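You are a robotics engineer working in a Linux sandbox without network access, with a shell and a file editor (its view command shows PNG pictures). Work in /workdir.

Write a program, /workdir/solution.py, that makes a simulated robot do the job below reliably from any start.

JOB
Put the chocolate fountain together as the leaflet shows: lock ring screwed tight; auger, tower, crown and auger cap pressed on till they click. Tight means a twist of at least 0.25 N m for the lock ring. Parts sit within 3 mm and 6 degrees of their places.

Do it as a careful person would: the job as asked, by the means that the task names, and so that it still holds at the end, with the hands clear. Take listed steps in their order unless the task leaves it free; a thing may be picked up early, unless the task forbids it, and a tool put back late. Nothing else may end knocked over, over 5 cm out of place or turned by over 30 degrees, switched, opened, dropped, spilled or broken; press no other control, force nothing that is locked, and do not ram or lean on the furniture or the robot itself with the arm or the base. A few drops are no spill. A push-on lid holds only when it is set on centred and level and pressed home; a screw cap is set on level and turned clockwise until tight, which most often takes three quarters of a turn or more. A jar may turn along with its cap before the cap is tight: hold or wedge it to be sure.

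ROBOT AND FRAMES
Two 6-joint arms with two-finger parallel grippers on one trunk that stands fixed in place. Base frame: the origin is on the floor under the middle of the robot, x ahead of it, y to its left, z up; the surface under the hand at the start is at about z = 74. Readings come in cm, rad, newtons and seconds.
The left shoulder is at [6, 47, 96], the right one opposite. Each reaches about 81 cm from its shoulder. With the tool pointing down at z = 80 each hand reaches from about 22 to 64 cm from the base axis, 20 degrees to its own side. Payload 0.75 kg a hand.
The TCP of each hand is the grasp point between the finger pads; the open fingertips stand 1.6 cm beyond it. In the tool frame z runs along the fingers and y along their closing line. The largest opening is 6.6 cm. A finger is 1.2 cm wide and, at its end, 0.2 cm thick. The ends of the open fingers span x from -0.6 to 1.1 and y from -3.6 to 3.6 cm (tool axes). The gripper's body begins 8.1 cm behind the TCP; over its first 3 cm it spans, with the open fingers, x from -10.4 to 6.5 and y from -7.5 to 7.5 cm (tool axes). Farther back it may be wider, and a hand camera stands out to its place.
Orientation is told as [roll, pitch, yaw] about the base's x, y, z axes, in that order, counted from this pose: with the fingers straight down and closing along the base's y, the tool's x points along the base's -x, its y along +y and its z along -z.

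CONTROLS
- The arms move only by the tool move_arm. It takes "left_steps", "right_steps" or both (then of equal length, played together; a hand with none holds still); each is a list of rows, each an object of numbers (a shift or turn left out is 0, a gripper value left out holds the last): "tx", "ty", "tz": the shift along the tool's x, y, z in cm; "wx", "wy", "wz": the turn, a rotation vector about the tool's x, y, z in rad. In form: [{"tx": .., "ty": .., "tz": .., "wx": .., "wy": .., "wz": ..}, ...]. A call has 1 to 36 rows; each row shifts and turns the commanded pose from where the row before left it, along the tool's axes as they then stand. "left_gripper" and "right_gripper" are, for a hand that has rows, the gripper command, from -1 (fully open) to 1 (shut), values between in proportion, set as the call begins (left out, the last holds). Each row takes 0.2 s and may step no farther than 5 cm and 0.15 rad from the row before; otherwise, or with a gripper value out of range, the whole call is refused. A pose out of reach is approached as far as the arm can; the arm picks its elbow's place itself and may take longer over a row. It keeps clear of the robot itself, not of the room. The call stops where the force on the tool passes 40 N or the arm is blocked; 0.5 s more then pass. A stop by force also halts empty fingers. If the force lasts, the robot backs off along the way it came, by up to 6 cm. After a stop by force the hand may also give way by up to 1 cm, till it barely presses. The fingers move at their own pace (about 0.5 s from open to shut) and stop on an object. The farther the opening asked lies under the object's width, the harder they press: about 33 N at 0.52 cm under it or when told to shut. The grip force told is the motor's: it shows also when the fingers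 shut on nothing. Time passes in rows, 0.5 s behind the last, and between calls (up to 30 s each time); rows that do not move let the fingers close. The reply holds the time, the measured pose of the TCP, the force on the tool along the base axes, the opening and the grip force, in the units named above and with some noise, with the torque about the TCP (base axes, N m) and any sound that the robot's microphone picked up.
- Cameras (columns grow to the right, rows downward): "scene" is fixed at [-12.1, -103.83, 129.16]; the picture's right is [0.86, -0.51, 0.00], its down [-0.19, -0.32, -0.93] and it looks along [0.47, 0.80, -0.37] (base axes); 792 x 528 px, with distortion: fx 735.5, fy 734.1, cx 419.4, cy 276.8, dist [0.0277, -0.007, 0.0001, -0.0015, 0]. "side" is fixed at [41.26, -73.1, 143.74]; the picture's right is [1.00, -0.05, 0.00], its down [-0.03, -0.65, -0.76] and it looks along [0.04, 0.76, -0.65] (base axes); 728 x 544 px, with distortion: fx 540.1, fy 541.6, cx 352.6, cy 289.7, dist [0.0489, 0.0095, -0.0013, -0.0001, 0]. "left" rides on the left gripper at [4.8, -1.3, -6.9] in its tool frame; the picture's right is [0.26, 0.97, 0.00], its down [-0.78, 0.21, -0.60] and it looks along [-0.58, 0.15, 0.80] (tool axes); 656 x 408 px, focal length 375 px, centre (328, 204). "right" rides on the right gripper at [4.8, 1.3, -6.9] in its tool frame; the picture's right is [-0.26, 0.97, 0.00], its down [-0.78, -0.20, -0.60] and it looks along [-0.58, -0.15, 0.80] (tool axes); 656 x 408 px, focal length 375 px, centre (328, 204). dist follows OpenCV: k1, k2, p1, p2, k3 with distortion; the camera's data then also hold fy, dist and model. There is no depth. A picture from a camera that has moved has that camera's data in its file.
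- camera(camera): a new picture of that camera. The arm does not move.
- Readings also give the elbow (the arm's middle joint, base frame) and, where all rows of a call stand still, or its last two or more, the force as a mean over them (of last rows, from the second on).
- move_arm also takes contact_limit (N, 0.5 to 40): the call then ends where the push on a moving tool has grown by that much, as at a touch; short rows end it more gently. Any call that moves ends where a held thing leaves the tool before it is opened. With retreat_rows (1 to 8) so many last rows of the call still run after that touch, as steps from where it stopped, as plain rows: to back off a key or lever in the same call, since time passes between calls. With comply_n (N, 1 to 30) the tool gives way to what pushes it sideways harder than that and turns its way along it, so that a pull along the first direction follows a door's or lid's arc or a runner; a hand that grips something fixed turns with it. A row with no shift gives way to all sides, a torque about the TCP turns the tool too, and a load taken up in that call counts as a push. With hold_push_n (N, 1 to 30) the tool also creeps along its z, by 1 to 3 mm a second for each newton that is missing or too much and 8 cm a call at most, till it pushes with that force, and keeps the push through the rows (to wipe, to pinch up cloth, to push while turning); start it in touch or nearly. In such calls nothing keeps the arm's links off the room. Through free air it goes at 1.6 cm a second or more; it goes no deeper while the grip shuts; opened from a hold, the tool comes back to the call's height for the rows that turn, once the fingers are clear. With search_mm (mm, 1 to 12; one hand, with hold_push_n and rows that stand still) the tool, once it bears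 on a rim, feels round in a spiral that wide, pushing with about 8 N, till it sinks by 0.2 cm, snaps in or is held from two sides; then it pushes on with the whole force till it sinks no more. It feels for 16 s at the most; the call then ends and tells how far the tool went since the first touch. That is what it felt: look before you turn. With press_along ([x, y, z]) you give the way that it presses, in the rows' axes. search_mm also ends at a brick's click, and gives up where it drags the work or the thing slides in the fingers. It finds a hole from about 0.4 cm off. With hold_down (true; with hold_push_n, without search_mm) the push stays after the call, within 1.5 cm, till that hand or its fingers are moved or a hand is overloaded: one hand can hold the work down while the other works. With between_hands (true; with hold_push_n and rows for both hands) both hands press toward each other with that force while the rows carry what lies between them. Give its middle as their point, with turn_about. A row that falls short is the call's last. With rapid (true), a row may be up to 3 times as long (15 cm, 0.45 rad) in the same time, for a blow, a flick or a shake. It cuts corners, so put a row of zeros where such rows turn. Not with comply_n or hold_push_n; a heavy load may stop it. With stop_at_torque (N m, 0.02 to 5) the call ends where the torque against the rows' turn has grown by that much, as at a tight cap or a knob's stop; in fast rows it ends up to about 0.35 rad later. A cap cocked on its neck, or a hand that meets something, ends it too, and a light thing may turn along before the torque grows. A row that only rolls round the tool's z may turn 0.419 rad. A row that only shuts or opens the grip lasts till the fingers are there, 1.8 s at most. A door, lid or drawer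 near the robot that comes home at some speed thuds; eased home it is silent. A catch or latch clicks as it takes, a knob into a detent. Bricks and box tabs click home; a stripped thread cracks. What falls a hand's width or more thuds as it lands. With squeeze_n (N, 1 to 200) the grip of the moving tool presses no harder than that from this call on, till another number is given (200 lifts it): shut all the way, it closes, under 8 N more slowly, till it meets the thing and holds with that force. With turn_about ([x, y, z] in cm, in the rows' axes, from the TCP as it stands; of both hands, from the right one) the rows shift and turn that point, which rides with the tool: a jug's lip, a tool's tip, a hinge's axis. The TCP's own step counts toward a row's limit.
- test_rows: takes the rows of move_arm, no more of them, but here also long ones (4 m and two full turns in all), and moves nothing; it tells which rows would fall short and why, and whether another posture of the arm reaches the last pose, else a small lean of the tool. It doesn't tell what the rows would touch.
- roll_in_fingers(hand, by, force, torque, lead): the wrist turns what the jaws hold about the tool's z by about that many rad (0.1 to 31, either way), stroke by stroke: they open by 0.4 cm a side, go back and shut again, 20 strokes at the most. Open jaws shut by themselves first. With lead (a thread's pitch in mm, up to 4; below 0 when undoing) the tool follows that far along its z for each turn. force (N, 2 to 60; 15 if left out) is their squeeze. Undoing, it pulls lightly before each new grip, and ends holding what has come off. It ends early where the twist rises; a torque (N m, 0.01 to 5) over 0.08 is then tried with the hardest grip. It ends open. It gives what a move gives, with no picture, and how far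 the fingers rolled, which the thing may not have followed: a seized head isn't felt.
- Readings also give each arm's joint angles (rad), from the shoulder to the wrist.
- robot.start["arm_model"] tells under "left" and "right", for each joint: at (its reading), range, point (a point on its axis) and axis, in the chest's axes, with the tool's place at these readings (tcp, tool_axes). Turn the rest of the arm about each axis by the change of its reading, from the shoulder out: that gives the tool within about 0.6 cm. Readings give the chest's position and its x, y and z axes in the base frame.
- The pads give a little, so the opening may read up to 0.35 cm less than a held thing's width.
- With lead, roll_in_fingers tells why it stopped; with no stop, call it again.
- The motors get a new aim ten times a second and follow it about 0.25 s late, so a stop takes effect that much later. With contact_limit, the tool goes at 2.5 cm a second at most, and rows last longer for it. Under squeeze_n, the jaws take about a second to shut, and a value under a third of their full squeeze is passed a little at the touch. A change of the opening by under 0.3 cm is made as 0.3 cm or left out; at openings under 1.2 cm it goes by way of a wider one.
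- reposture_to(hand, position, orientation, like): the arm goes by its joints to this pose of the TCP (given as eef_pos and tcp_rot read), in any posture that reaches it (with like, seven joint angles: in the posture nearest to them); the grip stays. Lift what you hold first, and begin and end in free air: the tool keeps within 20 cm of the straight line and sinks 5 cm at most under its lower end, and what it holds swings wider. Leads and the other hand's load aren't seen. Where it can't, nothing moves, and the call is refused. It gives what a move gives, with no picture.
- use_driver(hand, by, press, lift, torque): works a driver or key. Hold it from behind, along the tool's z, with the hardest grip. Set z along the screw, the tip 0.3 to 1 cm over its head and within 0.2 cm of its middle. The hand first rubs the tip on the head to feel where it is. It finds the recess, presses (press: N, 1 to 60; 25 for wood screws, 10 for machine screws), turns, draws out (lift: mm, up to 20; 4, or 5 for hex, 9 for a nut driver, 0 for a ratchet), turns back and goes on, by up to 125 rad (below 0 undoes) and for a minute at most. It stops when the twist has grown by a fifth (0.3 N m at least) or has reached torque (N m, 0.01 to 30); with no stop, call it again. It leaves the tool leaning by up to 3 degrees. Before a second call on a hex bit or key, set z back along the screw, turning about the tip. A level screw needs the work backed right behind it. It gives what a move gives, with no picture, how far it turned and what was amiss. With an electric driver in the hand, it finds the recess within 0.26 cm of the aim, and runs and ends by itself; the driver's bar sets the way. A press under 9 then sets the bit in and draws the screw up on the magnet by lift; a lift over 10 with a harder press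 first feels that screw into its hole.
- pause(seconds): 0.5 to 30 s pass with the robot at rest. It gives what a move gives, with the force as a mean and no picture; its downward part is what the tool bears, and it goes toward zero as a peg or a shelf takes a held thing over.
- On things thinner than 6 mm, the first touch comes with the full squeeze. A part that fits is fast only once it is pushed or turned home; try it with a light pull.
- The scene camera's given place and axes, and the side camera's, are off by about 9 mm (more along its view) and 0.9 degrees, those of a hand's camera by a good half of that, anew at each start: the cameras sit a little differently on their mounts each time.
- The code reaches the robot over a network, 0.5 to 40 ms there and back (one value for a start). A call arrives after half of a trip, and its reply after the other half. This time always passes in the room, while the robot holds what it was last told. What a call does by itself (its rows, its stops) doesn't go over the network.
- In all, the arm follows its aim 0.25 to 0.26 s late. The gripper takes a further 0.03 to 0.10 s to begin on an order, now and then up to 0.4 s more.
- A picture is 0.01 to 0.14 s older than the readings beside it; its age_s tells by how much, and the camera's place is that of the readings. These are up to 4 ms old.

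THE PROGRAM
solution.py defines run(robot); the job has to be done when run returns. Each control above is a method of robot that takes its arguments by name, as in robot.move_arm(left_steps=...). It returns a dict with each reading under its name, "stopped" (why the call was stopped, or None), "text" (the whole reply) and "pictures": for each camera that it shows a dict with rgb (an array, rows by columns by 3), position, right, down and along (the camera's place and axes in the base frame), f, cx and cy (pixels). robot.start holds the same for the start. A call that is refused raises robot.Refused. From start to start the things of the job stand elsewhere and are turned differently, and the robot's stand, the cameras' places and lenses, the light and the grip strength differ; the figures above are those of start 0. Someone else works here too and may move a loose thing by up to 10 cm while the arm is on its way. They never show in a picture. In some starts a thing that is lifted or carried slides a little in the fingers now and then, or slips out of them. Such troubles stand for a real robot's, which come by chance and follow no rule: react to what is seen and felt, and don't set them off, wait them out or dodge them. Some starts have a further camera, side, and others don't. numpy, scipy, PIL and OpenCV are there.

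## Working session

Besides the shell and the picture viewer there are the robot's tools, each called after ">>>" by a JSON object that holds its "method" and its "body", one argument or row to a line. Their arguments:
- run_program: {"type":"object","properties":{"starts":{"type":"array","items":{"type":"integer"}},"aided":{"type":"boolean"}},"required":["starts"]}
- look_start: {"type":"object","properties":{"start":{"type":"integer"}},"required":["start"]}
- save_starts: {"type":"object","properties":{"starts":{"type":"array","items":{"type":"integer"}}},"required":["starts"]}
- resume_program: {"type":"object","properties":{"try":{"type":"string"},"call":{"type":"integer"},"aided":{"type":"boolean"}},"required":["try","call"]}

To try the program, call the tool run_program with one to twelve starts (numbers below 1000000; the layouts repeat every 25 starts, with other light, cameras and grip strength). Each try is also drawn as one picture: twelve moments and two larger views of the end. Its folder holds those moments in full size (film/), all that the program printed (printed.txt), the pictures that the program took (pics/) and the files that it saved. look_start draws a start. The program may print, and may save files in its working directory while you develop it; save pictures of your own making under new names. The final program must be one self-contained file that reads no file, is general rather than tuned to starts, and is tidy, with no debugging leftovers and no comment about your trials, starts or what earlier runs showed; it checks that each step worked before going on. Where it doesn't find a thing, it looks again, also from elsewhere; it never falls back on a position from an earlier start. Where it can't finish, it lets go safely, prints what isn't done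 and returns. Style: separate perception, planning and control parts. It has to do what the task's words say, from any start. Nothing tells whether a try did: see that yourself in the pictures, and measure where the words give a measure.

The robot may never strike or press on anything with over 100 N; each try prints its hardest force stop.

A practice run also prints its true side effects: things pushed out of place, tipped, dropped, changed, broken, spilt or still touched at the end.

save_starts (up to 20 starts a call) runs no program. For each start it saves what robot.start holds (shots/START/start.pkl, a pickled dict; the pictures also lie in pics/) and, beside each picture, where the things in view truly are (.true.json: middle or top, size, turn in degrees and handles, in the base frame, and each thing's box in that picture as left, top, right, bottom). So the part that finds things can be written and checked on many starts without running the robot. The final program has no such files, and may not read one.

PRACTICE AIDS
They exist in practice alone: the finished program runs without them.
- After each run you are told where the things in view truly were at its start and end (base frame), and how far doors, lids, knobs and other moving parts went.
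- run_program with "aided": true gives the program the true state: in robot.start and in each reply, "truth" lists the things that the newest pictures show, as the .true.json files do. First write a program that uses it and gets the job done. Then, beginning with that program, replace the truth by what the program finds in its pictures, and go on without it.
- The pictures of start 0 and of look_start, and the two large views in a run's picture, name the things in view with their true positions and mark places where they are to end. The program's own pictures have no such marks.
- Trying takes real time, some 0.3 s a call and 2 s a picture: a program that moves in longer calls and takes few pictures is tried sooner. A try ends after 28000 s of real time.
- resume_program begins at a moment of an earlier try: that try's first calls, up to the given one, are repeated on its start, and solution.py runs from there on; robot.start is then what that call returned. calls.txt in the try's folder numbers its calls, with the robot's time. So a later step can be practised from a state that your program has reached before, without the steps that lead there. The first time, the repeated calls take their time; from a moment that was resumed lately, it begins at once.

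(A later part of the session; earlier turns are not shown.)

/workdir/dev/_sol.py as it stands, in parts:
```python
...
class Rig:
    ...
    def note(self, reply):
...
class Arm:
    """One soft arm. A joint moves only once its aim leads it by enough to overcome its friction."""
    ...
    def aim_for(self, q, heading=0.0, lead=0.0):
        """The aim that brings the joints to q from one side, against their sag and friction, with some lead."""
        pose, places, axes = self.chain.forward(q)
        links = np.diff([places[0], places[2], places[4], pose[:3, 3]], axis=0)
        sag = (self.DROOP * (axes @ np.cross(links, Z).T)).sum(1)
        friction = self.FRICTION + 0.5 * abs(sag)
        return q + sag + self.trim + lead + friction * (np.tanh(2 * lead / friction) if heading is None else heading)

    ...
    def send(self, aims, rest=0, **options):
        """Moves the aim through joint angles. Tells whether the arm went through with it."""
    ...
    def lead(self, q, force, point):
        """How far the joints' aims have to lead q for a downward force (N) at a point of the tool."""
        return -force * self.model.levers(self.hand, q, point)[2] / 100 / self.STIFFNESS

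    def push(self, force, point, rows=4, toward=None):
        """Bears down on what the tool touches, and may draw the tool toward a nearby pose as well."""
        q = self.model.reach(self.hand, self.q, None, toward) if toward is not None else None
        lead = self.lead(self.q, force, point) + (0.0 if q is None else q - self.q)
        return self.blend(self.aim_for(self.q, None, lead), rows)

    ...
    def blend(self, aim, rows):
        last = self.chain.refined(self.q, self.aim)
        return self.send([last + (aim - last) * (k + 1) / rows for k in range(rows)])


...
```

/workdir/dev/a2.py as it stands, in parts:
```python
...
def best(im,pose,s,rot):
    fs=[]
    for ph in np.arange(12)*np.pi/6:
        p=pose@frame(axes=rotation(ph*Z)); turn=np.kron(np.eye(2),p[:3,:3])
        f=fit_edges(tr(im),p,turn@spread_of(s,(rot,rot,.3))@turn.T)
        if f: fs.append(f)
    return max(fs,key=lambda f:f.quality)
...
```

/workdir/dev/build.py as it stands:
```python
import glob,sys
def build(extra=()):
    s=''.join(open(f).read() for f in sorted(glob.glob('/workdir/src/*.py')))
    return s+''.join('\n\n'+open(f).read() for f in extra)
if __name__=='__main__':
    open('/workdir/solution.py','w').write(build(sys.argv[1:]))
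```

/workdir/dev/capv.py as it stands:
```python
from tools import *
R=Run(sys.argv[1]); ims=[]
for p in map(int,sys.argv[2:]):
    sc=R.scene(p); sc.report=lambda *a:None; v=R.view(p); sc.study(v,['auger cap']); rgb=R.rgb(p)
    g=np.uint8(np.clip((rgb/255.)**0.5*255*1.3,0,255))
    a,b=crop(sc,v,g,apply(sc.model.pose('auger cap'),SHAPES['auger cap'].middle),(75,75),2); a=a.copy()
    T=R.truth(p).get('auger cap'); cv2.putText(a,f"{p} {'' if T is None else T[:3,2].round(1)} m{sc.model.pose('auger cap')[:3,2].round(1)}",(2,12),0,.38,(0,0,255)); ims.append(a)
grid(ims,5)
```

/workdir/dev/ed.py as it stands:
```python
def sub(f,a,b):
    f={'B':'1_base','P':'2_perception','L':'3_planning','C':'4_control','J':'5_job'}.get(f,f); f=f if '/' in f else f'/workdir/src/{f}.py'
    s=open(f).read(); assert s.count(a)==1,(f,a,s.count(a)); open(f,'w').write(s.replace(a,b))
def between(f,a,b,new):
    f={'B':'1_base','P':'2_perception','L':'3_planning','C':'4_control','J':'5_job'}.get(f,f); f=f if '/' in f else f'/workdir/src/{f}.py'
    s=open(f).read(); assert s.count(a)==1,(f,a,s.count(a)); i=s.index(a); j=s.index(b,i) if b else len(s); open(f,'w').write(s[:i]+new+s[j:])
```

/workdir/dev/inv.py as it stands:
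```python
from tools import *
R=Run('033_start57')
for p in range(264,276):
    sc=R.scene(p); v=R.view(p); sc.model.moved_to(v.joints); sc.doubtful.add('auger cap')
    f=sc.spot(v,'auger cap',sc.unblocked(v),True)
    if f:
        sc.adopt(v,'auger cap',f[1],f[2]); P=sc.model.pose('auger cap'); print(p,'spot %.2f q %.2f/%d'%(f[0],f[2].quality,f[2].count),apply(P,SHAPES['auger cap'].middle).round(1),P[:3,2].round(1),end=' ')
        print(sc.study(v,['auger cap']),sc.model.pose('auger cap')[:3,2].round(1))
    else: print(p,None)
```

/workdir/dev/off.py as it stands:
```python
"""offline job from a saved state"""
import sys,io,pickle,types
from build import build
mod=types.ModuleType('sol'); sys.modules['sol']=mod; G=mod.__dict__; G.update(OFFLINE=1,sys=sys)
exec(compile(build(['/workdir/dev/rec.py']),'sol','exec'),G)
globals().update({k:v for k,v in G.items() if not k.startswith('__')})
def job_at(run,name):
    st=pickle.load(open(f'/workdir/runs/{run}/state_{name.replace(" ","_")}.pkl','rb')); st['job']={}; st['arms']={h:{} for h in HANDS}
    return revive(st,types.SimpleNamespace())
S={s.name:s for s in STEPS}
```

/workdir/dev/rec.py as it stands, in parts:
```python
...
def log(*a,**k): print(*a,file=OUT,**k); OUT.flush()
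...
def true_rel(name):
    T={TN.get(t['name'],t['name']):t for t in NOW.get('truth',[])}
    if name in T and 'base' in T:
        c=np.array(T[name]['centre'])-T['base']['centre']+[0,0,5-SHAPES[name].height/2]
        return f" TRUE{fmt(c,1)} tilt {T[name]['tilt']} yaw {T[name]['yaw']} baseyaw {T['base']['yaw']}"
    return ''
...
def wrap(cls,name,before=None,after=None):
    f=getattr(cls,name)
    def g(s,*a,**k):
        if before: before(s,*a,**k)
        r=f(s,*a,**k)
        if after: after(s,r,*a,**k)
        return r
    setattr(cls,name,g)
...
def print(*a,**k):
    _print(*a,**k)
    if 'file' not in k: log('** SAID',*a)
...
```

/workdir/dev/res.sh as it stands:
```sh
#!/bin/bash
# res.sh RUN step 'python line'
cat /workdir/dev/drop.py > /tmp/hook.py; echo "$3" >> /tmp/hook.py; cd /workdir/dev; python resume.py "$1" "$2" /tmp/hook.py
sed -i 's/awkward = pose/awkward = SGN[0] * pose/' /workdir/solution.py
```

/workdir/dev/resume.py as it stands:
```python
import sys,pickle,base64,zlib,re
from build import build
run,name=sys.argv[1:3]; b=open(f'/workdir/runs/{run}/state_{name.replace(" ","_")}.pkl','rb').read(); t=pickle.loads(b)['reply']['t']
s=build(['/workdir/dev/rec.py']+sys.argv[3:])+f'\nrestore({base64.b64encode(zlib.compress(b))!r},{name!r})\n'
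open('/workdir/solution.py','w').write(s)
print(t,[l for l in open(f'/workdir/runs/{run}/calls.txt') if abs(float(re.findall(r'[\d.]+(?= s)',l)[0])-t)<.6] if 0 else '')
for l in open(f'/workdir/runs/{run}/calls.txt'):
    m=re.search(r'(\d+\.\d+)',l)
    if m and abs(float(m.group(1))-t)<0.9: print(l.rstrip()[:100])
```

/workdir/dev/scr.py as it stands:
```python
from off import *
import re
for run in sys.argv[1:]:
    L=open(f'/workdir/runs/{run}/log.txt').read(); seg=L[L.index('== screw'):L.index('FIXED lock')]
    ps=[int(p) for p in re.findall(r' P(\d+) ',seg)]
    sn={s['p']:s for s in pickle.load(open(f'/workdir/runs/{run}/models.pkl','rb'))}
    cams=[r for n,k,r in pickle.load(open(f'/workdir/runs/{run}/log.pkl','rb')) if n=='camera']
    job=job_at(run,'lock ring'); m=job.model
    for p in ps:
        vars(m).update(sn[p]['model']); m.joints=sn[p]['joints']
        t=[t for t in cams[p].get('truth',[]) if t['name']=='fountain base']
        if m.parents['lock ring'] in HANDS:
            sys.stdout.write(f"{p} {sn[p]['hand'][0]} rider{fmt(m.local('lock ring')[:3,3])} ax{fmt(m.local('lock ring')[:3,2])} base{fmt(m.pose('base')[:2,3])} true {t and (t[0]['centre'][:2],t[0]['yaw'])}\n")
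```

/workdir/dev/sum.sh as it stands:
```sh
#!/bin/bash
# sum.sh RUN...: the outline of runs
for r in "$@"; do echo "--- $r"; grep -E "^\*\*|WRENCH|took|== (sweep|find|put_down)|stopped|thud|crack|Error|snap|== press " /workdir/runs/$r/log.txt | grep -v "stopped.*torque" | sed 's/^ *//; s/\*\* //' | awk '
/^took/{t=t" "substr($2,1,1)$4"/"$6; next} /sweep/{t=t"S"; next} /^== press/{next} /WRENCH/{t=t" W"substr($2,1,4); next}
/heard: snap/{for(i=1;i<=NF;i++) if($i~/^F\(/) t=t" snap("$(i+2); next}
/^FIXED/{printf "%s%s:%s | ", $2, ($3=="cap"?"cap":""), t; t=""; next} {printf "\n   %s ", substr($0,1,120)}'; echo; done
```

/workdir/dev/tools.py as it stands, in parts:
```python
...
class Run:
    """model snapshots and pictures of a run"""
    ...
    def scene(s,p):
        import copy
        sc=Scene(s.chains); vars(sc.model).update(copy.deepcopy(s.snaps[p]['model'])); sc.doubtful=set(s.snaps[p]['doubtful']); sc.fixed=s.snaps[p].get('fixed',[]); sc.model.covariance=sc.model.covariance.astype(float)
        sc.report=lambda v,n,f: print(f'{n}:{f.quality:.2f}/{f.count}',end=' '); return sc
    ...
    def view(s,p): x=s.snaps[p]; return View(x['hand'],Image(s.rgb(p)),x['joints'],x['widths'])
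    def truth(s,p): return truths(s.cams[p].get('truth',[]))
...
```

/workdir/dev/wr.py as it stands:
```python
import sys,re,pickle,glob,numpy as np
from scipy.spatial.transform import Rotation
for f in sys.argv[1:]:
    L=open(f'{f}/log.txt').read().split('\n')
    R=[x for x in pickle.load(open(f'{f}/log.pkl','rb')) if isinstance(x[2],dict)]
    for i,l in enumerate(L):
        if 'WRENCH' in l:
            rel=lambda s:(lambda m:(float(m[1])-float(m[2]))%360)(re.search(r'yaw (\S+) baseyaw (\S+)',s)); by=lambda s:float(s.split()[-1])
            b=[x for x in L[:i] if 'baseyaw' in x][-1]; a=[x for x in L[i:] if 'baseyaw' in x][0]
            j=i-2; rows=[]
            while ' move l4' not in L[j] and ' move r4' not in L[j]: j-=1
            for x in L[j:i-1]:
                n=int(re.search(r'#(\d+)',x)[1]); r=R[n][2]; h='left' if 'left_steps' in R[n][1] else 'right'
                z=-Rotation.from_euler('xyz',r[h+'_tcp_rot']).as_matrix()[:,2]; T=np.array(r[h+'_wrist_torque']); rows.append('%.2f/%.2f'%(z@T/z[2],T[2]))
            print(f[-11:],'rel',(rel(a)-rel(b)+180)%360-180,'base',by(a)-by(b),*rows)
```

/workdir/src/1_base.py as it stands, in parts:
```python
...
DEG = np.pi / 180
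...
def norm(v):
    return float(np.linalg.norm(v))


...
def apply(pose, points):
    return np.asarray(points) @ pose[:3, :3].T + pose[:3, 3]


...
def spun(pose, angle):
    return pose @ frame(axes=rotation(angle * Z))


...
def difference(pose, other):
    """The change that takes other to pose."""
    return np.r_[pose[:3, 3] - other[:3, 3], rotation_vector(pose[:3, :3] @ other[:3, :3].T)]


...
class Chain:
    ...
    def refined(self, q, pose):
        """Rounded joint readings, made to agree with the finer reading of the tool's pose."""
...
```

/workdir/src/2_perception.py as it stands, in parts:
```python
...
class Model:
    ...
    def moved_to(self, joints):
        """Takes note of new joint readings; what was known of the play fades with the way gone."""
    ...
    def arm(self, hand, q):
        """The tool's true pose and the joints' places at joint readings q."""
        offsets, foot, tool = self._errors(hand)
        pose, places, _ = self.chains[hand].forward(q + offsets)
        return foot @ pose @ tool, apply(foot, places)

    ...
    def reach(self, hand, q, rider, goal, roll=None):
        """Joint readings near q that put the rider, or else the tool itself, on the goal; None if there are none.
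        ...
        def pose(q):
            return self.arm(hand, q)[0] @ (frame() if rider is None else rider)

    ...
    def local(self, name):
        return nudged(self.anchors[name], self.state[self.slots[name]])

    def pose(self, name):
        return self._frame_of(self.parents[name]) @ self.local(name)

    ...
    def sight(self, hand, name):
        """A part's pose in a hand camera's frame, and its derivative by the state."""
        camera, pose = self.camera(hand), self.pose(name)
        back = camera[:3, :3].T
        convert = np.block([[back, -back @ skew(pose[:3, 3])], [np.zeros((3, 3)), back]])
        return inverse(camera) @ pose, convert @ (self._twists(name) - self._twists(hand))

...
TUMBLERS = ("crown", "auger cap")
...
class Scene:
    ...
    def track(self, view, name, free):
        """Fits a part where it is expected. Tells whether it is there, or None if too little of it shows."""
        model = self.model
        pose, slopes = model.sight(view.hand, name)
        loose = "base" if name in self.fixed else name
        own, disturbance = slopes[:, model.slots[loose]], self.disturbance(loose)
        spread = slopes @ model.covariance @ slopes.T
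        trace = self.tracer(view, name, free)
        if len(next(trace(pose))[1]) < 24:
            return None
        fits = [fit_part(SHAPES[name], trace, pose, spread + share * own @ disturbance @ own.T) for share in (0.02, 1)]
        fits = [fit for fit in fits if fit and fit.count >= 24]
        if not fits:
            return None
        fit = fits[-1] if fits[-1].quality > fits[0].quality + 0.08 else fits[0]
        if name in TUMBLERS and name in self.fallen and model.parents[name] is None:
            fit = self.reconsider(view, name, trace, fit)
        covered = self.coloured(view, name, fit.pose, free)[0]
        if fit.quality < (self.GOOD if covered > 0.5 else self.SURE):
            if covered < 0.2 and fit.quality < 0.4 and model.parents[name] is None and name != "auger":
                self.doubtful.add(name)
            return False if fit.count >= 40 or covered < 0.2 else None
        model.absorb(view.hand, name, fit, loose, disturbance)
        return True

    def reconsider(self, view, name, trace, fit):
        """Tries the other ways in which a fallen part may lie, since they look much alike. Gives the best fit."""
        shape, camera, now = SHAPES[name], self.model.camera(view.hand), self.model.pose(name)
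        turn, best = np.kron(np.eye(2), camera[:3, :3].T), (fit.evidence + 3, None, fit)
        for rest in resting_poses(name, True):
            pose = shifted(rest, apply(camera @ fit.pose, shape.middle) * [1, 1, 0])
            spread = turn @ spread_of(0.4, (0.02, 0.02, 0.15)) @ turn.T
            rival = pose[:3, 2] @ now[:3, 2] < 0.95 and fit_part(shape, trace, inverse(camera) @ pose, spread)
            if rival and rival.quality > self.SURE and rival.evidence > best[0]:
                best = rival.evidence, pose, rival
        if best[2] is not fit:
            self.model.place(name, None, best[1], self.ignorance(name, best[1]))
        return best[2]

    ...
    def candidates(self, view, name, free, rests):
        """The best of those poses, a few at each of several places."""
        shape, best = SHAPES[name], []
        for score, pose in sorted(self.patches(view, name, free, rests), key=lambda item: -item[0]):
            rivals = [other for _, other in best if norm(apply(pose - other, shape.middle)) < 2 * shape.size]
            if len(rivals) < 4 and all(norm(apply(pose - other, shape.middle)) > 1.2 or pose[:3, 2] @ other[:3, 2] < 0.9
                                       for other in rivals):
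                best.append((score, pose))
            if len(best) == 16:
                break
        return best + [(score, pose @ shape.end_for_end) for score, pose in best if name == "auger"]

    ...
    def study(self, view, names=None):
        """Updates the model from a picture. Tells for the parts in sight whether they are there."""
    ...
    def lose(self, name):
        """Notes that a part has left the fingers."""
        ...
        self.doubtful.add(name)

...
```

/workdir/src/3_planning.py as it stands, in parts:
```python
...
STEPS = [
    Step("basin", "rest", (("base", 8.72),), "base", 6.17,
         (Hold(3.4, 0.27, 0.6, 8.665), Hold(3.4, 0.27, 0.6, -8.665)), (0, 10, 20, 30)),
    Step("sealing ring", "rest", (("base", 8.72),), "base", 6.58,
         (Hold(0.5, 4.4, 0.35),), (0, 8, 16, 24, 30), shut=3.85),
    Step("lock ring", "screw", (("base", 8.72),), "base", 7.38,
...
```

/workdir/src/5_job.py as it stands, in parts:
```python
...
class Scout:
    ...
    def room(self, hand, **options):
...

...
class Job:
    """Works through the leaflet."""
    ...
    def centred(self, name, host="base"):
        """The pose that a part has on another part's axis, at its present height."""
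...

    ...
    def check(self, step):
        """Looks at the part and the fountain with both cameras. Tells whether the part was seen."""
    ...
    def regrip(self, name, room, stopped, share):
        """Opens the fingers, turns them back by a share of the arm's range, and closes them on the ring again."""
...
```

```bash
cd /workdir/dev; python - <<'E'
from ed import *
sub('P','''            rivals = [other for _, other in best if norm(apply(pose - other, shape.middle)) < 2 * shape.size]
''','''            rivals = [other for _, other in best
                      if norm(apply(pose - other, shape.middle)) < 2 * shape.size and abs(pose - other)[2, 2] < 0.1]
''')
sub('P','"""The best of those poses, a few at each of several places."""','"""The best of those poses: at each of several places, a few for each lean of the axis."""')
E
sed -i "s/sc.doubtful.add('auger cap')/sc.doubtful.add('auger cap'); sc.fallen.add('auger cap')/" inv.py; python inv.py
cat > inv4.py <<'E'
from tools import *
import collections,time
# every picture of an upright crown or cap on the table, treated as if it had fallen
C=collections.Counter()
for run in sys.argv[1:]:
    R=Run(run)
    for n in TUMBLERS:
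        ps=[p for p in R.snaps if p>16 and R.snaps[p]['model']['parents'].get(n,0) is None and R.snaps[p]['names'] is None]
        for p in ps[::4]+ps[-3:]:
            sc=R.scene(p); sc.model.moved_to(R.snaps[p]['joints']); T=R.truth(p).get(n)
            if T is None: continue
            v=R.view(p); sc.fallen.add(n); r=sc.study(v,[n]).get(n); ok=sc.model.pose(n)[:3,2]@T[:3,2]>.9
            C[n,r,bool(ok)]+=1
            if not ok: print(run,p,n,sc.model.pose(n)[:3,2].round(1),T[:3,2].round(1),'dist %.0f'%norm(sc.model.sight(v.hand,n)[0][:3,3]))
print(C)
E
time python inv4.py $(cd ../runs; ls -d 033_start5[0-689] 033_start6?)
```

```text
264 spot 0.86 q 0.96/55 [77.2 38.3 74.9] [ 0.  0. -1.] {'auger cap': True} [ 0.  0. -1.]
265 spot 0.88 q 1.00/36 [77.5 38.3 74.9] [-0.  0.  1.] {'auger cap': True} [ 0. -0. -1.]
266 spot 0.85 q 1.00/38 [77.3 38.3 74.9] [-0.  0.  1.] {'auger cap': True} [ 0. -0. -1.]
267 spot 0.90 q 1.00/36 [77.5 38.3 74.9] [-0.  0.  1.] {'auger cap': True} [ 0. -0. -1.]
268 spot 0.87 q 0.97/68 [77.2 38.3 74.9] [ 0. -0. -1.] {'auger cap': True} [ 0. -0. -1.]
269 spot 0.87 q 1.00/38 [77.3 38.3 74.9] [-0.  0.  1.] {'auger cap': True} [ 0.  0. -1.]
270 spot 0.91 q 1.00/36 [77.4 38.3 74.9] [0. 0. 1.] {'auger cap': True} [ 0.  0. -1.]
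271 spot 0.87 q 0.97/71 [77.2 38.3 74.9] [ 0. -0. -1.] {'auger cap': True} [ 0. -0. -1.]
272 spot 0.90 q 1.00/38 [77.4 38.3 74.9] [-0.  0.  1.] {'auger cap': True} [ 0. -0. -1.]
273 spot 0.73 q 0.90/120 [77.1 38.3 74.9] [ 0. -0. -1.] {'auger cap': True} [ 0. -0. -1.]
274 spot 0.90 q 1.00/39 [77.2 38.3 74.9] [-0.  0.  1.] {'auger cap': True} [ 0. -0. -1.]
275 spot 0.43 q 0.84/43 [24.3 36.5 75.2] [-1.  0.  0.] {'auger cap': True} [-1.   0.   0.1]
033_start51 240 auger cap [-0. -0. -1.] [0. 0. 1.] dist 53
033_start55 17 auger cap [ 0.  0. -1.] [0. 0. 1.] dist 25
033_start61 39 crown [-0.  0. -1.] [0. 0. 1.] dist 63
Counter({('auger cap', None, True): 87, ('crown', None, True): 68, ('crown', True, True): 54, ('auger cap', True, True): 49, ('auger cap', True, False): 2, ('crown', True, False): 1})
real	0m57.142s
user	1m43.525s
sys	0m1.868s
```

```bash
cd /workdir/dev; python - <<'E'
from ed import *
sub('P','''        if name in TUMBLERS and name in self.fallen and model.parents[name] is None:
''','''        if name in TUMBLERS and name in self.fallen and model.parents[name] is None and norm(pose[:3, 3]) < 40:
''')
sub('P','''rival.quality > self.SURE and rival.evidence > best[0]:''','''rival.quality > max(self.SURE, fit.quality - 0.1) and rival.evidence > best[0]:''')
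E
python inv.py | cut -c50-; python inv4.py $(cd ../runs; ls -d 033_start5[0-689] 033_start6?)
cat >> drop.py <<'E'
def lost(name):
    f=revive
    def g(st,robot):
        now=robot.start; job=f(st,robot); job.rig.note(now)
        for h,a in job.arms.items(): a.aim=job.rig.poses[h]
        job.scene.lose(name); return job
    globals()['revive']=g
E
./res.sh 033_start57 "auger cap" 'lost("auger cap")'
```

```text
 -1.] {'auger cap': True} [ 0.  0. -1.]
  1.] {'auger cap': True} [ 0. -0. -1.]
  1.] {'auger cap': True} [ 0. -0. -1.]
  1.] {'auger cap': True} [ 0. -0. -1.]
 -1.] {'auger cap': True} [ 0. -0. -1.]
  1.] {'auger cap': True} [ 0.  0. -1.]
.] {'auger cap': True} [ 0.  0. -1.]
 -1.] {'auger cap': True} [ 0. -0. -1.]
  1.] {'auger cap': True} [ 0. -0. -1.]
. -1.] {'auger cap': True} [ 0. -0. -1.]
  1.] {'auger cap': True} [ 0. -0. -1.]
  0.] {'auger cap': True} [-1.   0.   0.1]
033_start55 17 auger cap [ 0.  0. -1.] [0. 0. 1.] dist 25
Counter({('auger cap', None, True): 87, ('crown', None, True): 68, ('crown', True, True): 54, ('auger cap', True, True): 50, ('auger cap', True, False): 1, ('crown', False, True): 1})
610.9 
596 610.0 s move_arm
597 610.9 s move_arm
598 610.9 s camera
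599 611.2 s camera
```

>>> {"method": "resume_program", "body": {
  "try": "033_start57",
  "call": 614,
  "aided": true
}}

```text
start 57: the program ran to its end; ended at 724 s after 96 calls; force stops 0; side effects: none; picture: runs/034_start57/film.png
truly, at the start (base frame, cm): fountain base middle [42.2, 5.5, 79.0], turned 175.0 degrees; fountain basin middle [38.0, 26.1, 76.0], turned 92.0 degrees; sealing ring middle [56.7, 9.6, 74.4], turned -48.0 degrees; large tier middle [36.4, -17.1, 75.8], turned 62.0 degrees; medium tier middle [54.3, -15.0, 75.5], turned -18.0 degrees; small tier middle [68.7, -25.1, 75.3], turned 151.0 degrees; lock ring middle [35.3, 41.1, 74.7], turned -176.0 degrees; auger middle [46.9, 45.0, 82.8], turned 64.0 degrees; fountain tower middle [39.8, -38.6, 76.2], turned 7.0 degrees; fountain crown middle [56.4, -0.2, 75.3], turned -61.0 degrees; auger cap middle [59.9, 40.3, 74.9], turned -166.0 degrees; auger block middle [46.9, 45.0, 74.9], turned -116.0 degrees; basket slat middle [43.5, -45.7, 76.4], turned 0.0 degrees
truly, at the end (base frame, cm): fountain base middle [42.2, 5.5, 79.0], turned 175.0 degrees; fountain basin middle [42.2, 5.5, 82.2], turned 68.0 degrees; sealing ring middle [42.2, 5.5, 81.0], turned -12.0 degrees; large tier middle [42.3, 5.6, 86.5], turned 42.0 degrees; medium tier middle [42.3, 5.5, 90.2], turned 7.0 degrees; small tier middle [42.3, 5.5, 93.7], turned -168.0 degrees; lock ring middle [42.2, 5.5, 82.1], turned 131.0 degrees; auger middle [42.2, 5.5, 90.9], turned 12.0 degrees; fountain tower middle [42.2, 5.5, 89.6], turned -106.0 degrees; fountain crown middle [42.2, 5.5, 96.7], turned -84.0 degrees; auger cap middle [42.2, 5.5, 99.1], turned 101.0 degrees; basket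 slat middle [43.5, -45.7, 76.4], turned 0.0 degrees; basket slat middle [43.5, -48.9, 76.4], turned 0.0 degrees; basket slat middle [43.5, -52.1, 76.4], turned 0.0 degrees; slat block middle [43.5, -50.5, 74.9], turned -90.0 degrees; basket slat middle [43.5, -55.3, 76.4], turned 0.0 degrees
auger cap: the auger cap sits awkwardly in the fingers
The fountain is put together.
```

```bash
cd /workdir/dev; ./sum.sh 034_start57; grep -E "^    >|==|SAID" ../runs/034_start57/log.txt | cut -c1-150 | head -40; python capv.py 033_start55 17 18 19; ./res.sh 033_start61 "lock ring" ''
```

```text
--- 034_start57

   == find auger cap 
   SAID auger cap: the auger cap sits awkwardly in the fingers 
   == put_down auger cap augercap: l-136/1.9 l45/6.1S l20/0.4 snap(22) | 
   SAID The fountain is put together. 
== mount auger cap
== find auger cap
== take auger cap
== bring auger cap
** SAID auger cap: the auger cap sits awkwardly in the fingers
== free_hands auger cap
== put_down auger cap
== let_go auger cap
== mount auger cap
== take auger cap
== bring auger cap
    > auger cap mid(0.29 -0.47 27.66) foot(0.28 -0.46) lean(0.6 -0.3) TRUE(0.4 -0.5 27.6) tilt 1 yaw 104.0 baseyaw 175.0
== watch right 0.8014735783730995
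    > auger cap mid(0.35 -0.47 27.58) foot(0.34 -0.46) lean(0.6 -0.1) TRUE(0.5 -0.5 27.6) tilt 1 yaw 104.0 baseyaw 175.0
    > auger cap mid(0.02 -0.01 26.13) foot(0.02 -0.01) lean(-0.1 0.1) TRUE(0.1 0.0 26.2) tilt 1 yaw 104.0 baseyaw 175.0
== thread auger cap auger 16.6
== watch right -0.7840459791527774
    > auger cap mid(0.03 -0.02 26.12) foot(0.03 -0.02) lean(-0.1 0.1) TRUE(0.1 0.0 26.2) tilt 1 yaw 104.0 baseyaw 175.0
    > auger cap mid(0.08 -0.10 25.46) foot(0.08 -0.10) lean(-0.4 0.2) TRUE(0.2 -0.1 25.5) tilt 2 yaw 104.0 baseyaw 175.0
    > auger cap mid(0.14 -0.15 25.00) foot(0.14 -0.15) lean(-0.4 0.3) TRUE(0.2 -0.1 25.1) tilt 1 yaw 104.0 baseyaw 175.0
== sweep
    > auger cap mid(-0.07 -0.03 24.56) foot(-0.09 0.00) lean(1.7 -1.9) TRUE(0.0 -0.1 24.6) tilt 0 yaw 104.0 baseyaw 175.0
== let_go auger cap base
    > auger cap mid(0.01 0.03 24.28) foot(-0.01 0.04) lean(1.2 -1.0) TRUE(0.1 0.0 24.3) tilt 0 yaw 101.0 baseyaw 175.0
== press_from_above auger cap
== press auger cap
    > auger cap mid(-0.01 0.02 24.30) foot(-0.03 0.04) lean(0.9 -1.3) TRUE(0.0 0.0 24.2) tilt 0 yaw 101.0 baseyaw 175.0
== withdraw auger cap
** SAID The fountain is put together.
137.6 
124 137.6 s move_arm
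125 137.7 s camera
126 137.8 s camera
```

View /workdir/dev/v.png

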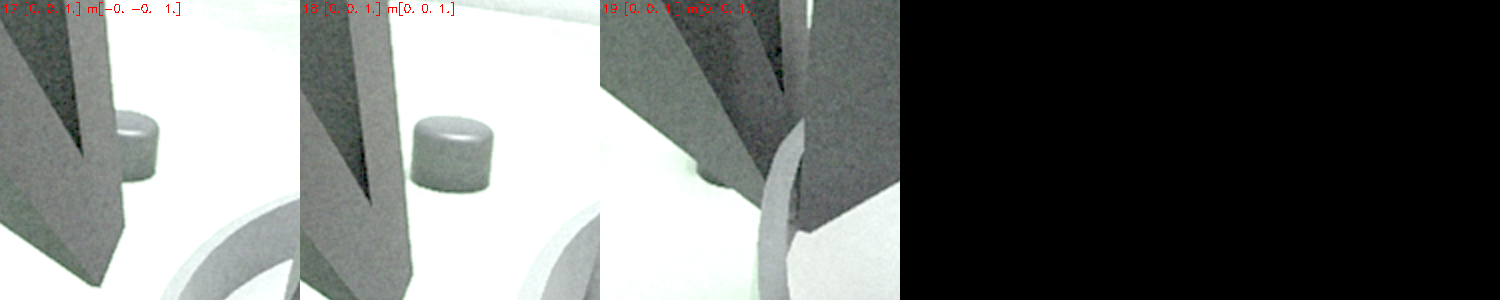

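```bash
cd /workdir/dev; cat >> drop.py <<'E'
def only(name):
    f=Job.accomplish
    Job.accomplish=lambda s,action,step,*a: f(s,action,step,*a) if step.name==name else False
E
./res.sh 033_start61 "lock ring" 'only("lock ring")'
```

```text
137.6 
124 137.6 s move_arm
125 137.7 s camera
126 137.8 s camera
```

>>> {"method": "resume_program", "body": {
  "try": "033_start61",
  "call": 126,
  "aided": true
}}

```text
start 61: the program ran to its end; ended at 501 s after 332 calls; force stops 0; side effects: none; picture: runs/035_start61/film.png
truly, at the start (base frame, cm): fountain base middle [53.0, 0.8, 79.0], turned 2.0 degrees; fountain basin middle [36.6, 33.7, 76.0], turned -174.0 degrees; sealing ring middle [32.3, 14.4, 74.4], turned 178.0 degrees; large tier middle [34.7, 1.6, 75.8], turned 82.0 degrees; medium tier middle [50.6, -16.2, 75.5], turned -70.0 degrees; small tier middle [42.7, -34.5, 75.3], turned 161.0 degrees; lock ring middle [51.2, 26.1, 74.7], turned -26.0 degrees; auger middle [53.2, 34.3, 82.8], turned 86.0 degrees; fountain tower middle [36.0, -20.9, 76.2], turned -112.0 degrees; fountain crown middle [59.0, -31.8, 75.3], turned 166.0 degrees; auger cap middle [53.9, 12.0, 74.9], turned -154.0 degrees; auger block middle [53.2, 34.3, 74.9], turned -94.0 degrees; basket slat middle [43.5, -45.7, 76.4], turned 0.0 degrees; basket slat middle [43.5, -48.9, 76.4], turned 0.0 degrees
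truly, at the end (base frame, cm): fountain base middle [52.9, 1.6, 79.0], turned 15.0 degrees; fountain basin middle [52.9, 1.7, 82.2], turned 177.0 degrees; sealing ring middle [52.9, 1.6, 81.0], turned -123.0 degrees; large tier middle [35.8, 9.0, 75.8], turned 81.0 degrees; medium tier middle [50.6, -16.2, 75.5], turned -70.0 degrees; small tier middle [42.7, -34.5, 75.3], turned 161.0 degrees; lock ring middle [52.9, 1.6, 82.1], turned -97.0 degrees; auger middle [53.2, 34.3, 82.8], turned 86.0 degrees; fountain tower middle [36.0, -20.9, 76.2], turned -112.0 degrees; fountain crown middle [59.0, -31.8, 75.3], turned 166.0 degrees; auger cap middle [53.9, 12.0, 74.9], turned -154.0 degrees; fountain leaflet middle [74.2, -1.0, 87.3], turned -94.0 degrees; auger block middle [53.2, 34.3, 74.9], turned -94.0 degrees; basket slat middle [43.5, -45.7, 76.4], turned 0.0 degrees; basket slat middle [43.5, -48.9, 76.4], turned 0.0 degrees; slat block middle [43.5, -50.5, 74.9], turned -90.0 degrees
Not put on: auger, tower, large tier, medium tier, small tier, crown, auger cap
```

```bash
cd /workdir/dev; ./res.sh 033_start58 "lock ring" 'only("lock ring")'
```

```text
125.9 
123 125.9 s move_arm
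124 125.9 s camera
125 126.0 s camera
```

>>> {"method": "resume_program", "body": {
  "try": "033_start58",
  "call": 125,
  "aided": true
}}

```text
start 58: the program ran to its end; ended at 316 s after 141 calls; force stops 0; side effects: none; picture: runs/036_start58/film.png
truly, at the start (base frame, cm): fountain base middle [52.5, 6.1, 79.0], turned 165.0 degrees; fountain basin middle [35.7, 43.6, 76.0], turned 105.0 degrees; sealing ring middle [32.7, 0.5, 74.4], turned 149.0 degrees; large tier middle [36.9, -13.6, 75.8], turned 177.0 degrees; medium tier middle [54.4, -13.8, 75.5], turned 35.0 degrees; small tier middle [32.8, -30.7, 75.3], turned -126.0 degrees; lock ring middle [38.0, 9.9, 74.7], turned 28.0 degrees; auger middle [51.0, 40.6, 82.8], turned 88.0 degrees; fountain tower middle [65.4, -32.3, 76.2], turned -47.0 degrees; fountain crown middle [49.3, -27.0, 75.3], turned -135.0 degrees; auger cap middle [55.8, 26.1, 74.9], turned -54.0 degrees; basket slat middle [43.5, -45.7, 76.4], turned 0.0 degrees; basket slat middle [43.5, -48.9, 76.4], turned 0.0 degrees; auger block middle [51.0, 40.6, 74.9], turned -92.0 degrees
truly, at the end (base frame, cm): fountain base middle [51.1, 6.3, 79.0], turned 157.0 degrees; fountain basin middle [51.0, 6.3, 82.2], turned 57.0 degrees; sealing ring middle [51.1, 6.4, 81.0], turned 164.0 degrees; large tier middle [36.9, -13.6, 75.8], turned 177.0 degrees; medium tier middle [54.4, -13.8, 75.5], turned 35.0 degrees; small tier middle [32.8, -30.7, 75.3], turned -126.0 degrees; lock ring middle [51.1, 6.3, 82.1], turned 19.0 degrees; auger middle [51.0, 40.6, 82.8], turned 88.0 degrees; fountain tower middle [65.4, -32.3, 76.2], turned -47.0 degrees; fountain crown middle [49.3, -27.0, 75.3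], turned -135.0 degrees; auger cap middle [55.8, 26.1, 74.9], turned -54.0 degrees; fountain leaflet middle [77.9, 2.6, 87.3], turned -89.0 degrees; auger block middle [51.0, 40.6, 74.9], turned -92.0 degrees; basket slat middle [43.5, -45.7, 76.4], turned 0.0 degrees; basket slat middle [43.5, -48.9, 76.4], turned 0.0 degrees; slat block middle [43.5, -50.5, 74.9], turned -90.0 degrees
Not put on: auger, tower, large tier, medium tier, small tier, crown, auger cap
```

```bash
cd /workdir/dev; python scr.py 035_start61 036_start58 | grep " r "; python wr.py ../runs/035_start61 ../runs/036_start58
```

```text
23 r rider(0.73 -0.00 1.87) ax(-0.50 0.00 -0.86) base(52.98 0.85) true ([52.9, 0.8], 2.0)
25 r rider(0.64 -0.03 1.82) ax(-0.48 0.03 -0.87) base(52.98 0.86) true ([52.9, 0.8], 2.0)
27 r rider(0.63 -0.02 1.74) ax(-0.48 0.03 -0.88) base(52.98 0.89) true ([52.9, 0.8], 2.0)
29 r rider(0.57 -0.02 1.72) ax(-0.48 0.03 -0.88) base(52.98 0.88) true ([52.9, 0.8], 2.0)
31 r rider(0.69 -0.01 1.90) ax(-0.49 0.02 -0.87) base(52.84 0.78) true ([52.8, 0.7], 0.0)
33 r rider(0.54 -0.02 1.65) ax(-0.47 0.03 -0.88) base(52.64 0.67) true ([52.5, 0.6], -2.0)
35 r rider(0.70 -0.01 1.82) ax(-0.49 0.02 -0.87) base(52.62 0.67) true ([52.6, 0.6], -2.0)
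37 r rider(0.52 -0.02 1.64) ax(-0.48 0.03 -0.88) base(52.60 0.66) true ([52.5, 0.6], -2.0)
39 r rider(0.54 -0.02 1.74) ax(-0.48 0.02 -0.88) base(52.59 0.64) true ([52.5, 0.6], -2.0)
41 r rider(0.65 -0.01 1.74) ax(-0.49 0.02 -0.87) base(52.59 0.65) true ([52.6, 0.6], -2.0)
43 r rider(0.62 -0.02 1.67) ax(-0.48 0.03 -0.87) base(52.60 0.66) true ([52.6, 0.6], -2.0)
45 r rider(0.68 -0.02 1.69) ax(-0.48 0.03 -0.88) base(52.56 0.65) true ([52.5, 0.6], -2.0)
47 r rider(0.62 -0.01 1.74) ax(-0.49 0.02 -0.87) base(52.57 0.66) true ([52.5, 0.6], -2.0)
49 r rider(0.78 -0.00 1.73) ax(-0.51 -0.00 -0.86) base(52.55 0.66) true ([52.5, 0.6], -2.0)
51 r rider(0.22 0.00 1.59) ax(-0.48 -0.01 -0.88) base(52.47 0.78) true ([52.4, 0.8], 1.0)
53 r rider(0.19 0.03 1.65) ax(-0.46 -0.05 -0.89) base(52.48 0.88) true ([52.5, 0.9], 2.0)
55 r rider(0.47 0.03 1.66) ax(-0.45 -0.05 -0.89) base(52.56 1.01) true ([52.6, 1.0], 3.0)
57 r rider(0.17 0.03 1.62) ax(-0.45 -0.05 -0.89) base(52.61 1.00) true ([52.6, 1.0], 4.0)
59 r rider(0.31 0.03 1.69) ax(-0.45 -0.05 -0.89) base(52.61 0.96) true ([52.6, 0.9], 4.0)
61 r rider(-0.10 0.02 1.58) ax(-0.47 -0.04 -0.88) base(52.68 1.09) true ([52.7, 1.1], 6.0)
63 r rider(0.19 0.02 1.54) ax(-0.46 -0.04 -0.89) base(52.75 1.22) true ([52.7, 1.2], 9.0)
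65 r rider(0.03 0.03 1.48) ax(-0.44 -0.06 -0.90) base(52.87 1.44) true ([52.9, 1.4], 11.0)
67 r rider(0.13 0.03 1.55) ax(-0.45 -0.05 -0.89) base(52.87 1.63) true ([52.9, 1.6], 15.0)
69 r rider(0.26 0.04 1.82) ax(-0.45 -0.06 -0.89) base(52.92 1.64) true ([52.9, 1.5], 15.0)
23 r rider(0.71 -0.01 1.87) ax(-0.49 0.00 -0.87) base(52.42 6.09) true ([52.5, 6.1], 165.0)
25 r rider(0.61 -0.03 1.83) ax(-0.45 0.03 -0.89) base(52.46 6.07) true ([52.5, 6.1], 165.0)
27 r rider(0.84 -0.01 1.48) ax(-0.45 0.01 -0.89) base(52.14 6.01) true ([52.0, 5.9], 160.0)
29 r rider(0.85 -0.01 1.52) ax(-0.46 0.01 -0.89) base(51.75 5.93) true ([51.6, 5.8], 156.0)
31 r rider(0.96 -0.02 1.43) ax(-0.46 0.00 -0.89) base(51.70 5.92) true ([51.6, 5.8], 156.0)
33 r rider(0.88 -0.01 1.59) ax(-0.45 0.01 -0.89) base(51.44 5.91) true ([51.3, 5.7], 154.0)
35 r rider(0.86 -0.00 1.48) ax(-0.46 -0.00 -0.89) base(51.31 5.95) true ([51.2, 5.8], 153.0)
37 r rider(0.88 -0.02 1.58) ax(-0.46 0.02 -0.89) base(51.23 5.99) true ([51.2, 5.8], 153.0)
39 r rider(0.94 -0.01 1.59) ax(-0.45 0.01 -0.89) base(51.22 6.00) true ([51.1, 5.8], 153.0)
41 r rider(0.71 0.01 1.32) ax(-0.48 -0.03 -0.88) base(51.08 6.19) true ([51.2, 6.2], 157.0)
035_start61 rel -6.0 base 3.0 -0.34/-0.21 0.24/0.40 0.11/0.30 -0.05/0.17
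035_start61 rel 0.0 base 1.0 -0.42/-0.18 0.01/0.22 -0.29/-0.02 -0.05/0.26
035_start61 rel 1.0 base 1.0 -0.31/-0.15 0.20/0.40 0.07/0.31
035_start61 rel -1.0 base 1.0 -0.58/-0.22 -0.14/0.13 -0.02/0.32 0.07/0.27
035_start61 rel 0.0 base 0.0 -0.45/-0.24 -0.02/0.22 -0.22/0.03 0.06/0.35
035_start61 rel 0.0 base 2.0 -0.39/-0.27 -0.18/0.05 -0.10/0.07
035_start61 rel -1.0 base 3.0 -0.54/-0.25 -0.04/0.18 -0.27/-0.04
035_start61 rel 1.0 base 2.0 -0.29/-0.04 0.04/0.24 -0.18/0.04 -0.07/0.19
035_start61 rel -1.0 base 4.0 -0.18/0.08 0.33/0.59 0.26/0.45 0.09/0.37
035_start61 rel 0.0 base 0.0 -0.32/-0.25 0.37/0.62 0.32/0.49 0.17/0.37
035_start61 rel 0.0 base 0.0 -0.62/-0.55 0.29/0.54 0.48/0.69
036_start58 rel -1.0 base 0.0 -0.31/-0.20 0.22/0.50 0.56/0.69
```

```bash
cd /workdir/dev; for r in ../runs/033_* ../runs/028_*; do echo -n "${r: -2}:$(grep -B1 WRENCH $r/log.txt | head -1 | awk '{print $NF}') "; done; echo; cat >> drop.py <<'E'
def wrench_test(forces,step_deg=2):
    st=STEPS[2]
    def w(arm,rider,goal):
        job=NOW['job']; m=job.model; room=job.scout.room(arm.hand)
        for f in forces:
            rider,goal=m.local(st.name),job.centred(st.name); z0=arm.pose[2,3]
            arm.push(f,rider[:3,3]); start=arm.q; P0=arm.pose; out=['%.2f'%arm.rig.reply[arm.hand+'_wrist_torque'][2]]
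            for angle in range(step_deg,6*step_deg+1,step_deg):
                q=m.reach(arm.hand,start,rider,spun(goal,-angle*DEG))
                arm.send([arm.aim_for(q,None,arm.lead(q,f,rider[:3,3]))]); r=arm.rig.reply
                out.append('%.2f/%.2f(%.0f,%.0fN)'%(arm.twist,r[arm.hand+'_wrist_torque'][2],-difference(arm.pose,P0)[5]/DEG,r[arm.hand+'_contact_force'][2]))
                if r[arm.hand+'_wrist_torque'][2]>.8: break
            dz=arm.pose[2,3]-z0
            arm.blend(arm.aim_for(arm.q) + (arm.chain.refined(arm.q, arm.aim) - arm.q) * [0, 0, 0, 0, 0, 0.5], 3)
            job.check(st); log('** W',f,*out,'dz %.2f'%dz,true_rel(st.name)[-26:])
            job.regrip(st.name,room,False,0)
        return 1
    Arm.wrench=w
    wrap(Job,'screw',before=lambda s,*a: NOW.update(job=s))
E
grep -B8 "FIXED sealing" ../runs/033_start55/log.txt | grep -o "#[0-9]*" | tail -1; ./res.sh 033_start55 "lock ring" 'only("lock ring"); wrench_test([0,3,6,9,12]*2)'
```

```text
50:32.2 51:33.0 53:32.8 54:33.0 55:30.7 56:31.4 57:27.4 58:28.8 59:31.6 60:32.8 61:27.9 62:32.8 29:24.9 30:33.6 31:32.9 32:33.2 34:33.1 35:30.4 36:33.0 38:33.0 39:32.7 52:28.2 
#124
129.9 
122 129.9 s move_arm
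123 129.9 s camera
124 130.1 s camera
```

>>> {"method": "resume_program", "body": {
  "try": "033_start55",
  "call": 124,
  "aided": true
}}

```text
start 55: the program ran to its end; ended at 422 s after 251 calls; force stops 0; side effects: none; picture: runs/037_start55/film.png
truly, at the start (base frame, cm): fountain base middle [38.4, 12.4, 79.0], turned 105.0 degrees; fountain basin middle [36.8, 37.6, 76.0], turned 99.0 degrees; sealing ring middle [48.9, 58.2, 74.4], turned 177.0 degrees; large tier middle [37.0, -8.2, 75.8], turned 97.0 degrees; medium tier middle [60.1, -13.7, 75.5], turned -48.0 degrees; small tier middle [32.1, -31.9, 75.3], turned -102.0 degrees; lock ring middle [31.0, 53.0, 74.7], turned -132.0 degrees; auger middle [52.5, 39.9, 82.8], turned 53.0 degrees; fountain tower middle [54.5, -33.7, 76.2], turned 3.0 degrees; fountain crown middle [34.7, -21.5, 75.3], turned -105.0 degrees; auger cap middle [50.6, 51.1, 74.9], turned 17.0 degrees; auger block middle [52.5, 39.9, 74.9], turned -127.0 degrees
truly, at the end (base frame, cm): fountain base middle [38.3, 12.6, 79.0], turned 92.0 degrees; fountain basin middle [38.3, 12.5, 82.2], turned 51.0 degrees; sealing ring middle [38.4, 12.5, 81.0], turned 114.0 degrees; large tier middle [37.0, -8.2, 75.8], turned 97.0 degrees; medium tier middle [60.1, -13.7, 75.5], turned -48.0 degrees; small tier middle [32.1, -31.9, 75.3], turned -102.0 degrees; lock ring middle [38.3, 12.6, 82.1], turned 158.0 degrees; auger middle [52.5, 39.9, 82.8], turned 53.0 degrees; fountain tower middle [54.5, -33.7, 76.2], turned 3.0 degrees; fountain crown middle [34.7, -21.5, 75.3], turned -105.0 degrees; auger cap middle [50.6, 51.1, 74.9], turned 17.0 degrees; auger block middle [52.5, 39.9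, 74.9], turned -127.0 degrees; fountain leaflet middle [73.9, 20.8, 87.3], turned -81.0 degrees; basket slat middle [43.5, -40.7, 76.4], turned 0.0 degrees; basket slat middle [43.5, -43.9, 76.4], turned 0.0 degrees; slat block middle [43.5, -45.5, 74.9], turned -90.0 degrees
Not put on: auger, tower, large tier, medium tier, small tier, crown, auger cap
```

```bash
cd /workdir/dev; ./res.sh 033_start61 "lock ring" 'only("lock ring"); wrench_test([0,3,6,9,12]*2)'
```

```text
137.6 
124 137.6 s move_arm
125 137.7 s camera
126 137.8 s camera
```

>>> {"method": "resume_program", "body": {
  "try": "033_start61",
  "call": 126,
  "aided": true
}}

```text
start 61: the program ran to its end; ended at 489 s after 322 calls; force stops 0; side effects: none; picture: runs/038_start61/film.png
truly, at the start (base frame, cm): fountain base middle [53.0, 0.8, 79.0], turned 2.0 degrees; fountain basin middle [36.6, 33.7, 76.0], turned -174.0 degrees; sealing ring middle [32.3, 14.4, 74.4], turned 178.0 degrees; large tier middle [34.7, 1.6, 75.8], turned 82.0 degrees; medium tier middle [50.6, -16.2, 75.5], turned -70.0 degrees; small tier middle [42.7, -34.5, 75.3], turned 161.0 degrees; lock ring middle [51.2, 26.1, 74.7], turned -26.0 degrees; auger middle [53.2, 34.3, 82.8], turned 86.0 degrees; fountain tower middle [36.0, -20.9, 76.2], turned -112.0 degrees; fountain crown middle [59.0, -31.8, 75.3], turned 166.0 degrees; auger cap middle [53.9, 12.0, 74.9], turned -154.0 degrees; auger block middle [53.2, 34.3, 74.9], turned -94.0 degrees; basket slat middle [43.5, -45.7, 76.4], turned 0.0 degrees; basket slat middle [43.5, -48.9, 76.4], turned 0.0 degrees
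truly, at the end (base frame, cm): fountain base middle [52.8, 0.8, 79.0], turned 1.0 degrees; fountain basin middle [52.8, 0.9, 82.2], turned 163.0 degrees; sealing ring middle [52.8, 0.9, 81.0], turned -131.0 degrees; large tier middle [35.8, 9.0, 75.8], turned 81.0 degrees; medium tier middle [50.6, -16.2, 75.5], turned -70.0 degrees; small tier middle [42.7, -34.5, 75.3], turned 161.0 degrees; lock ring middle [52.8, 0.8, 82.1], turned -113.0 degrees; auger middle [53.2, 34.3, 82.8], turned 86.0 degrees; fountain tower middle [36.0, -20.9, 76.2], turned -112.0 degrees; fountain crown middle [59.0, -31.8, 75.3], turned 166.0 degrees; fountain leaflet middle [74.2, -1.0, 87.3], turned -94.0 degrees; auger block middle [53.2, 34.3, 74.9], turned -94.0 degrees; basket slat middle [43.5, -45.7, 76.4], turned 0.0 degrees; basket slat middle [43.5, -48.9, 76.4], turned 0.0 degrees; slat block middle [43.5, -50.5, 74.9], turned -90.0 degrees; basket slat middle [43.5, -52.1, 76.4], turned 0.0 degrees
Not put on: auger, tower, large tier, medium tier, small tier, crown, auger cap
```

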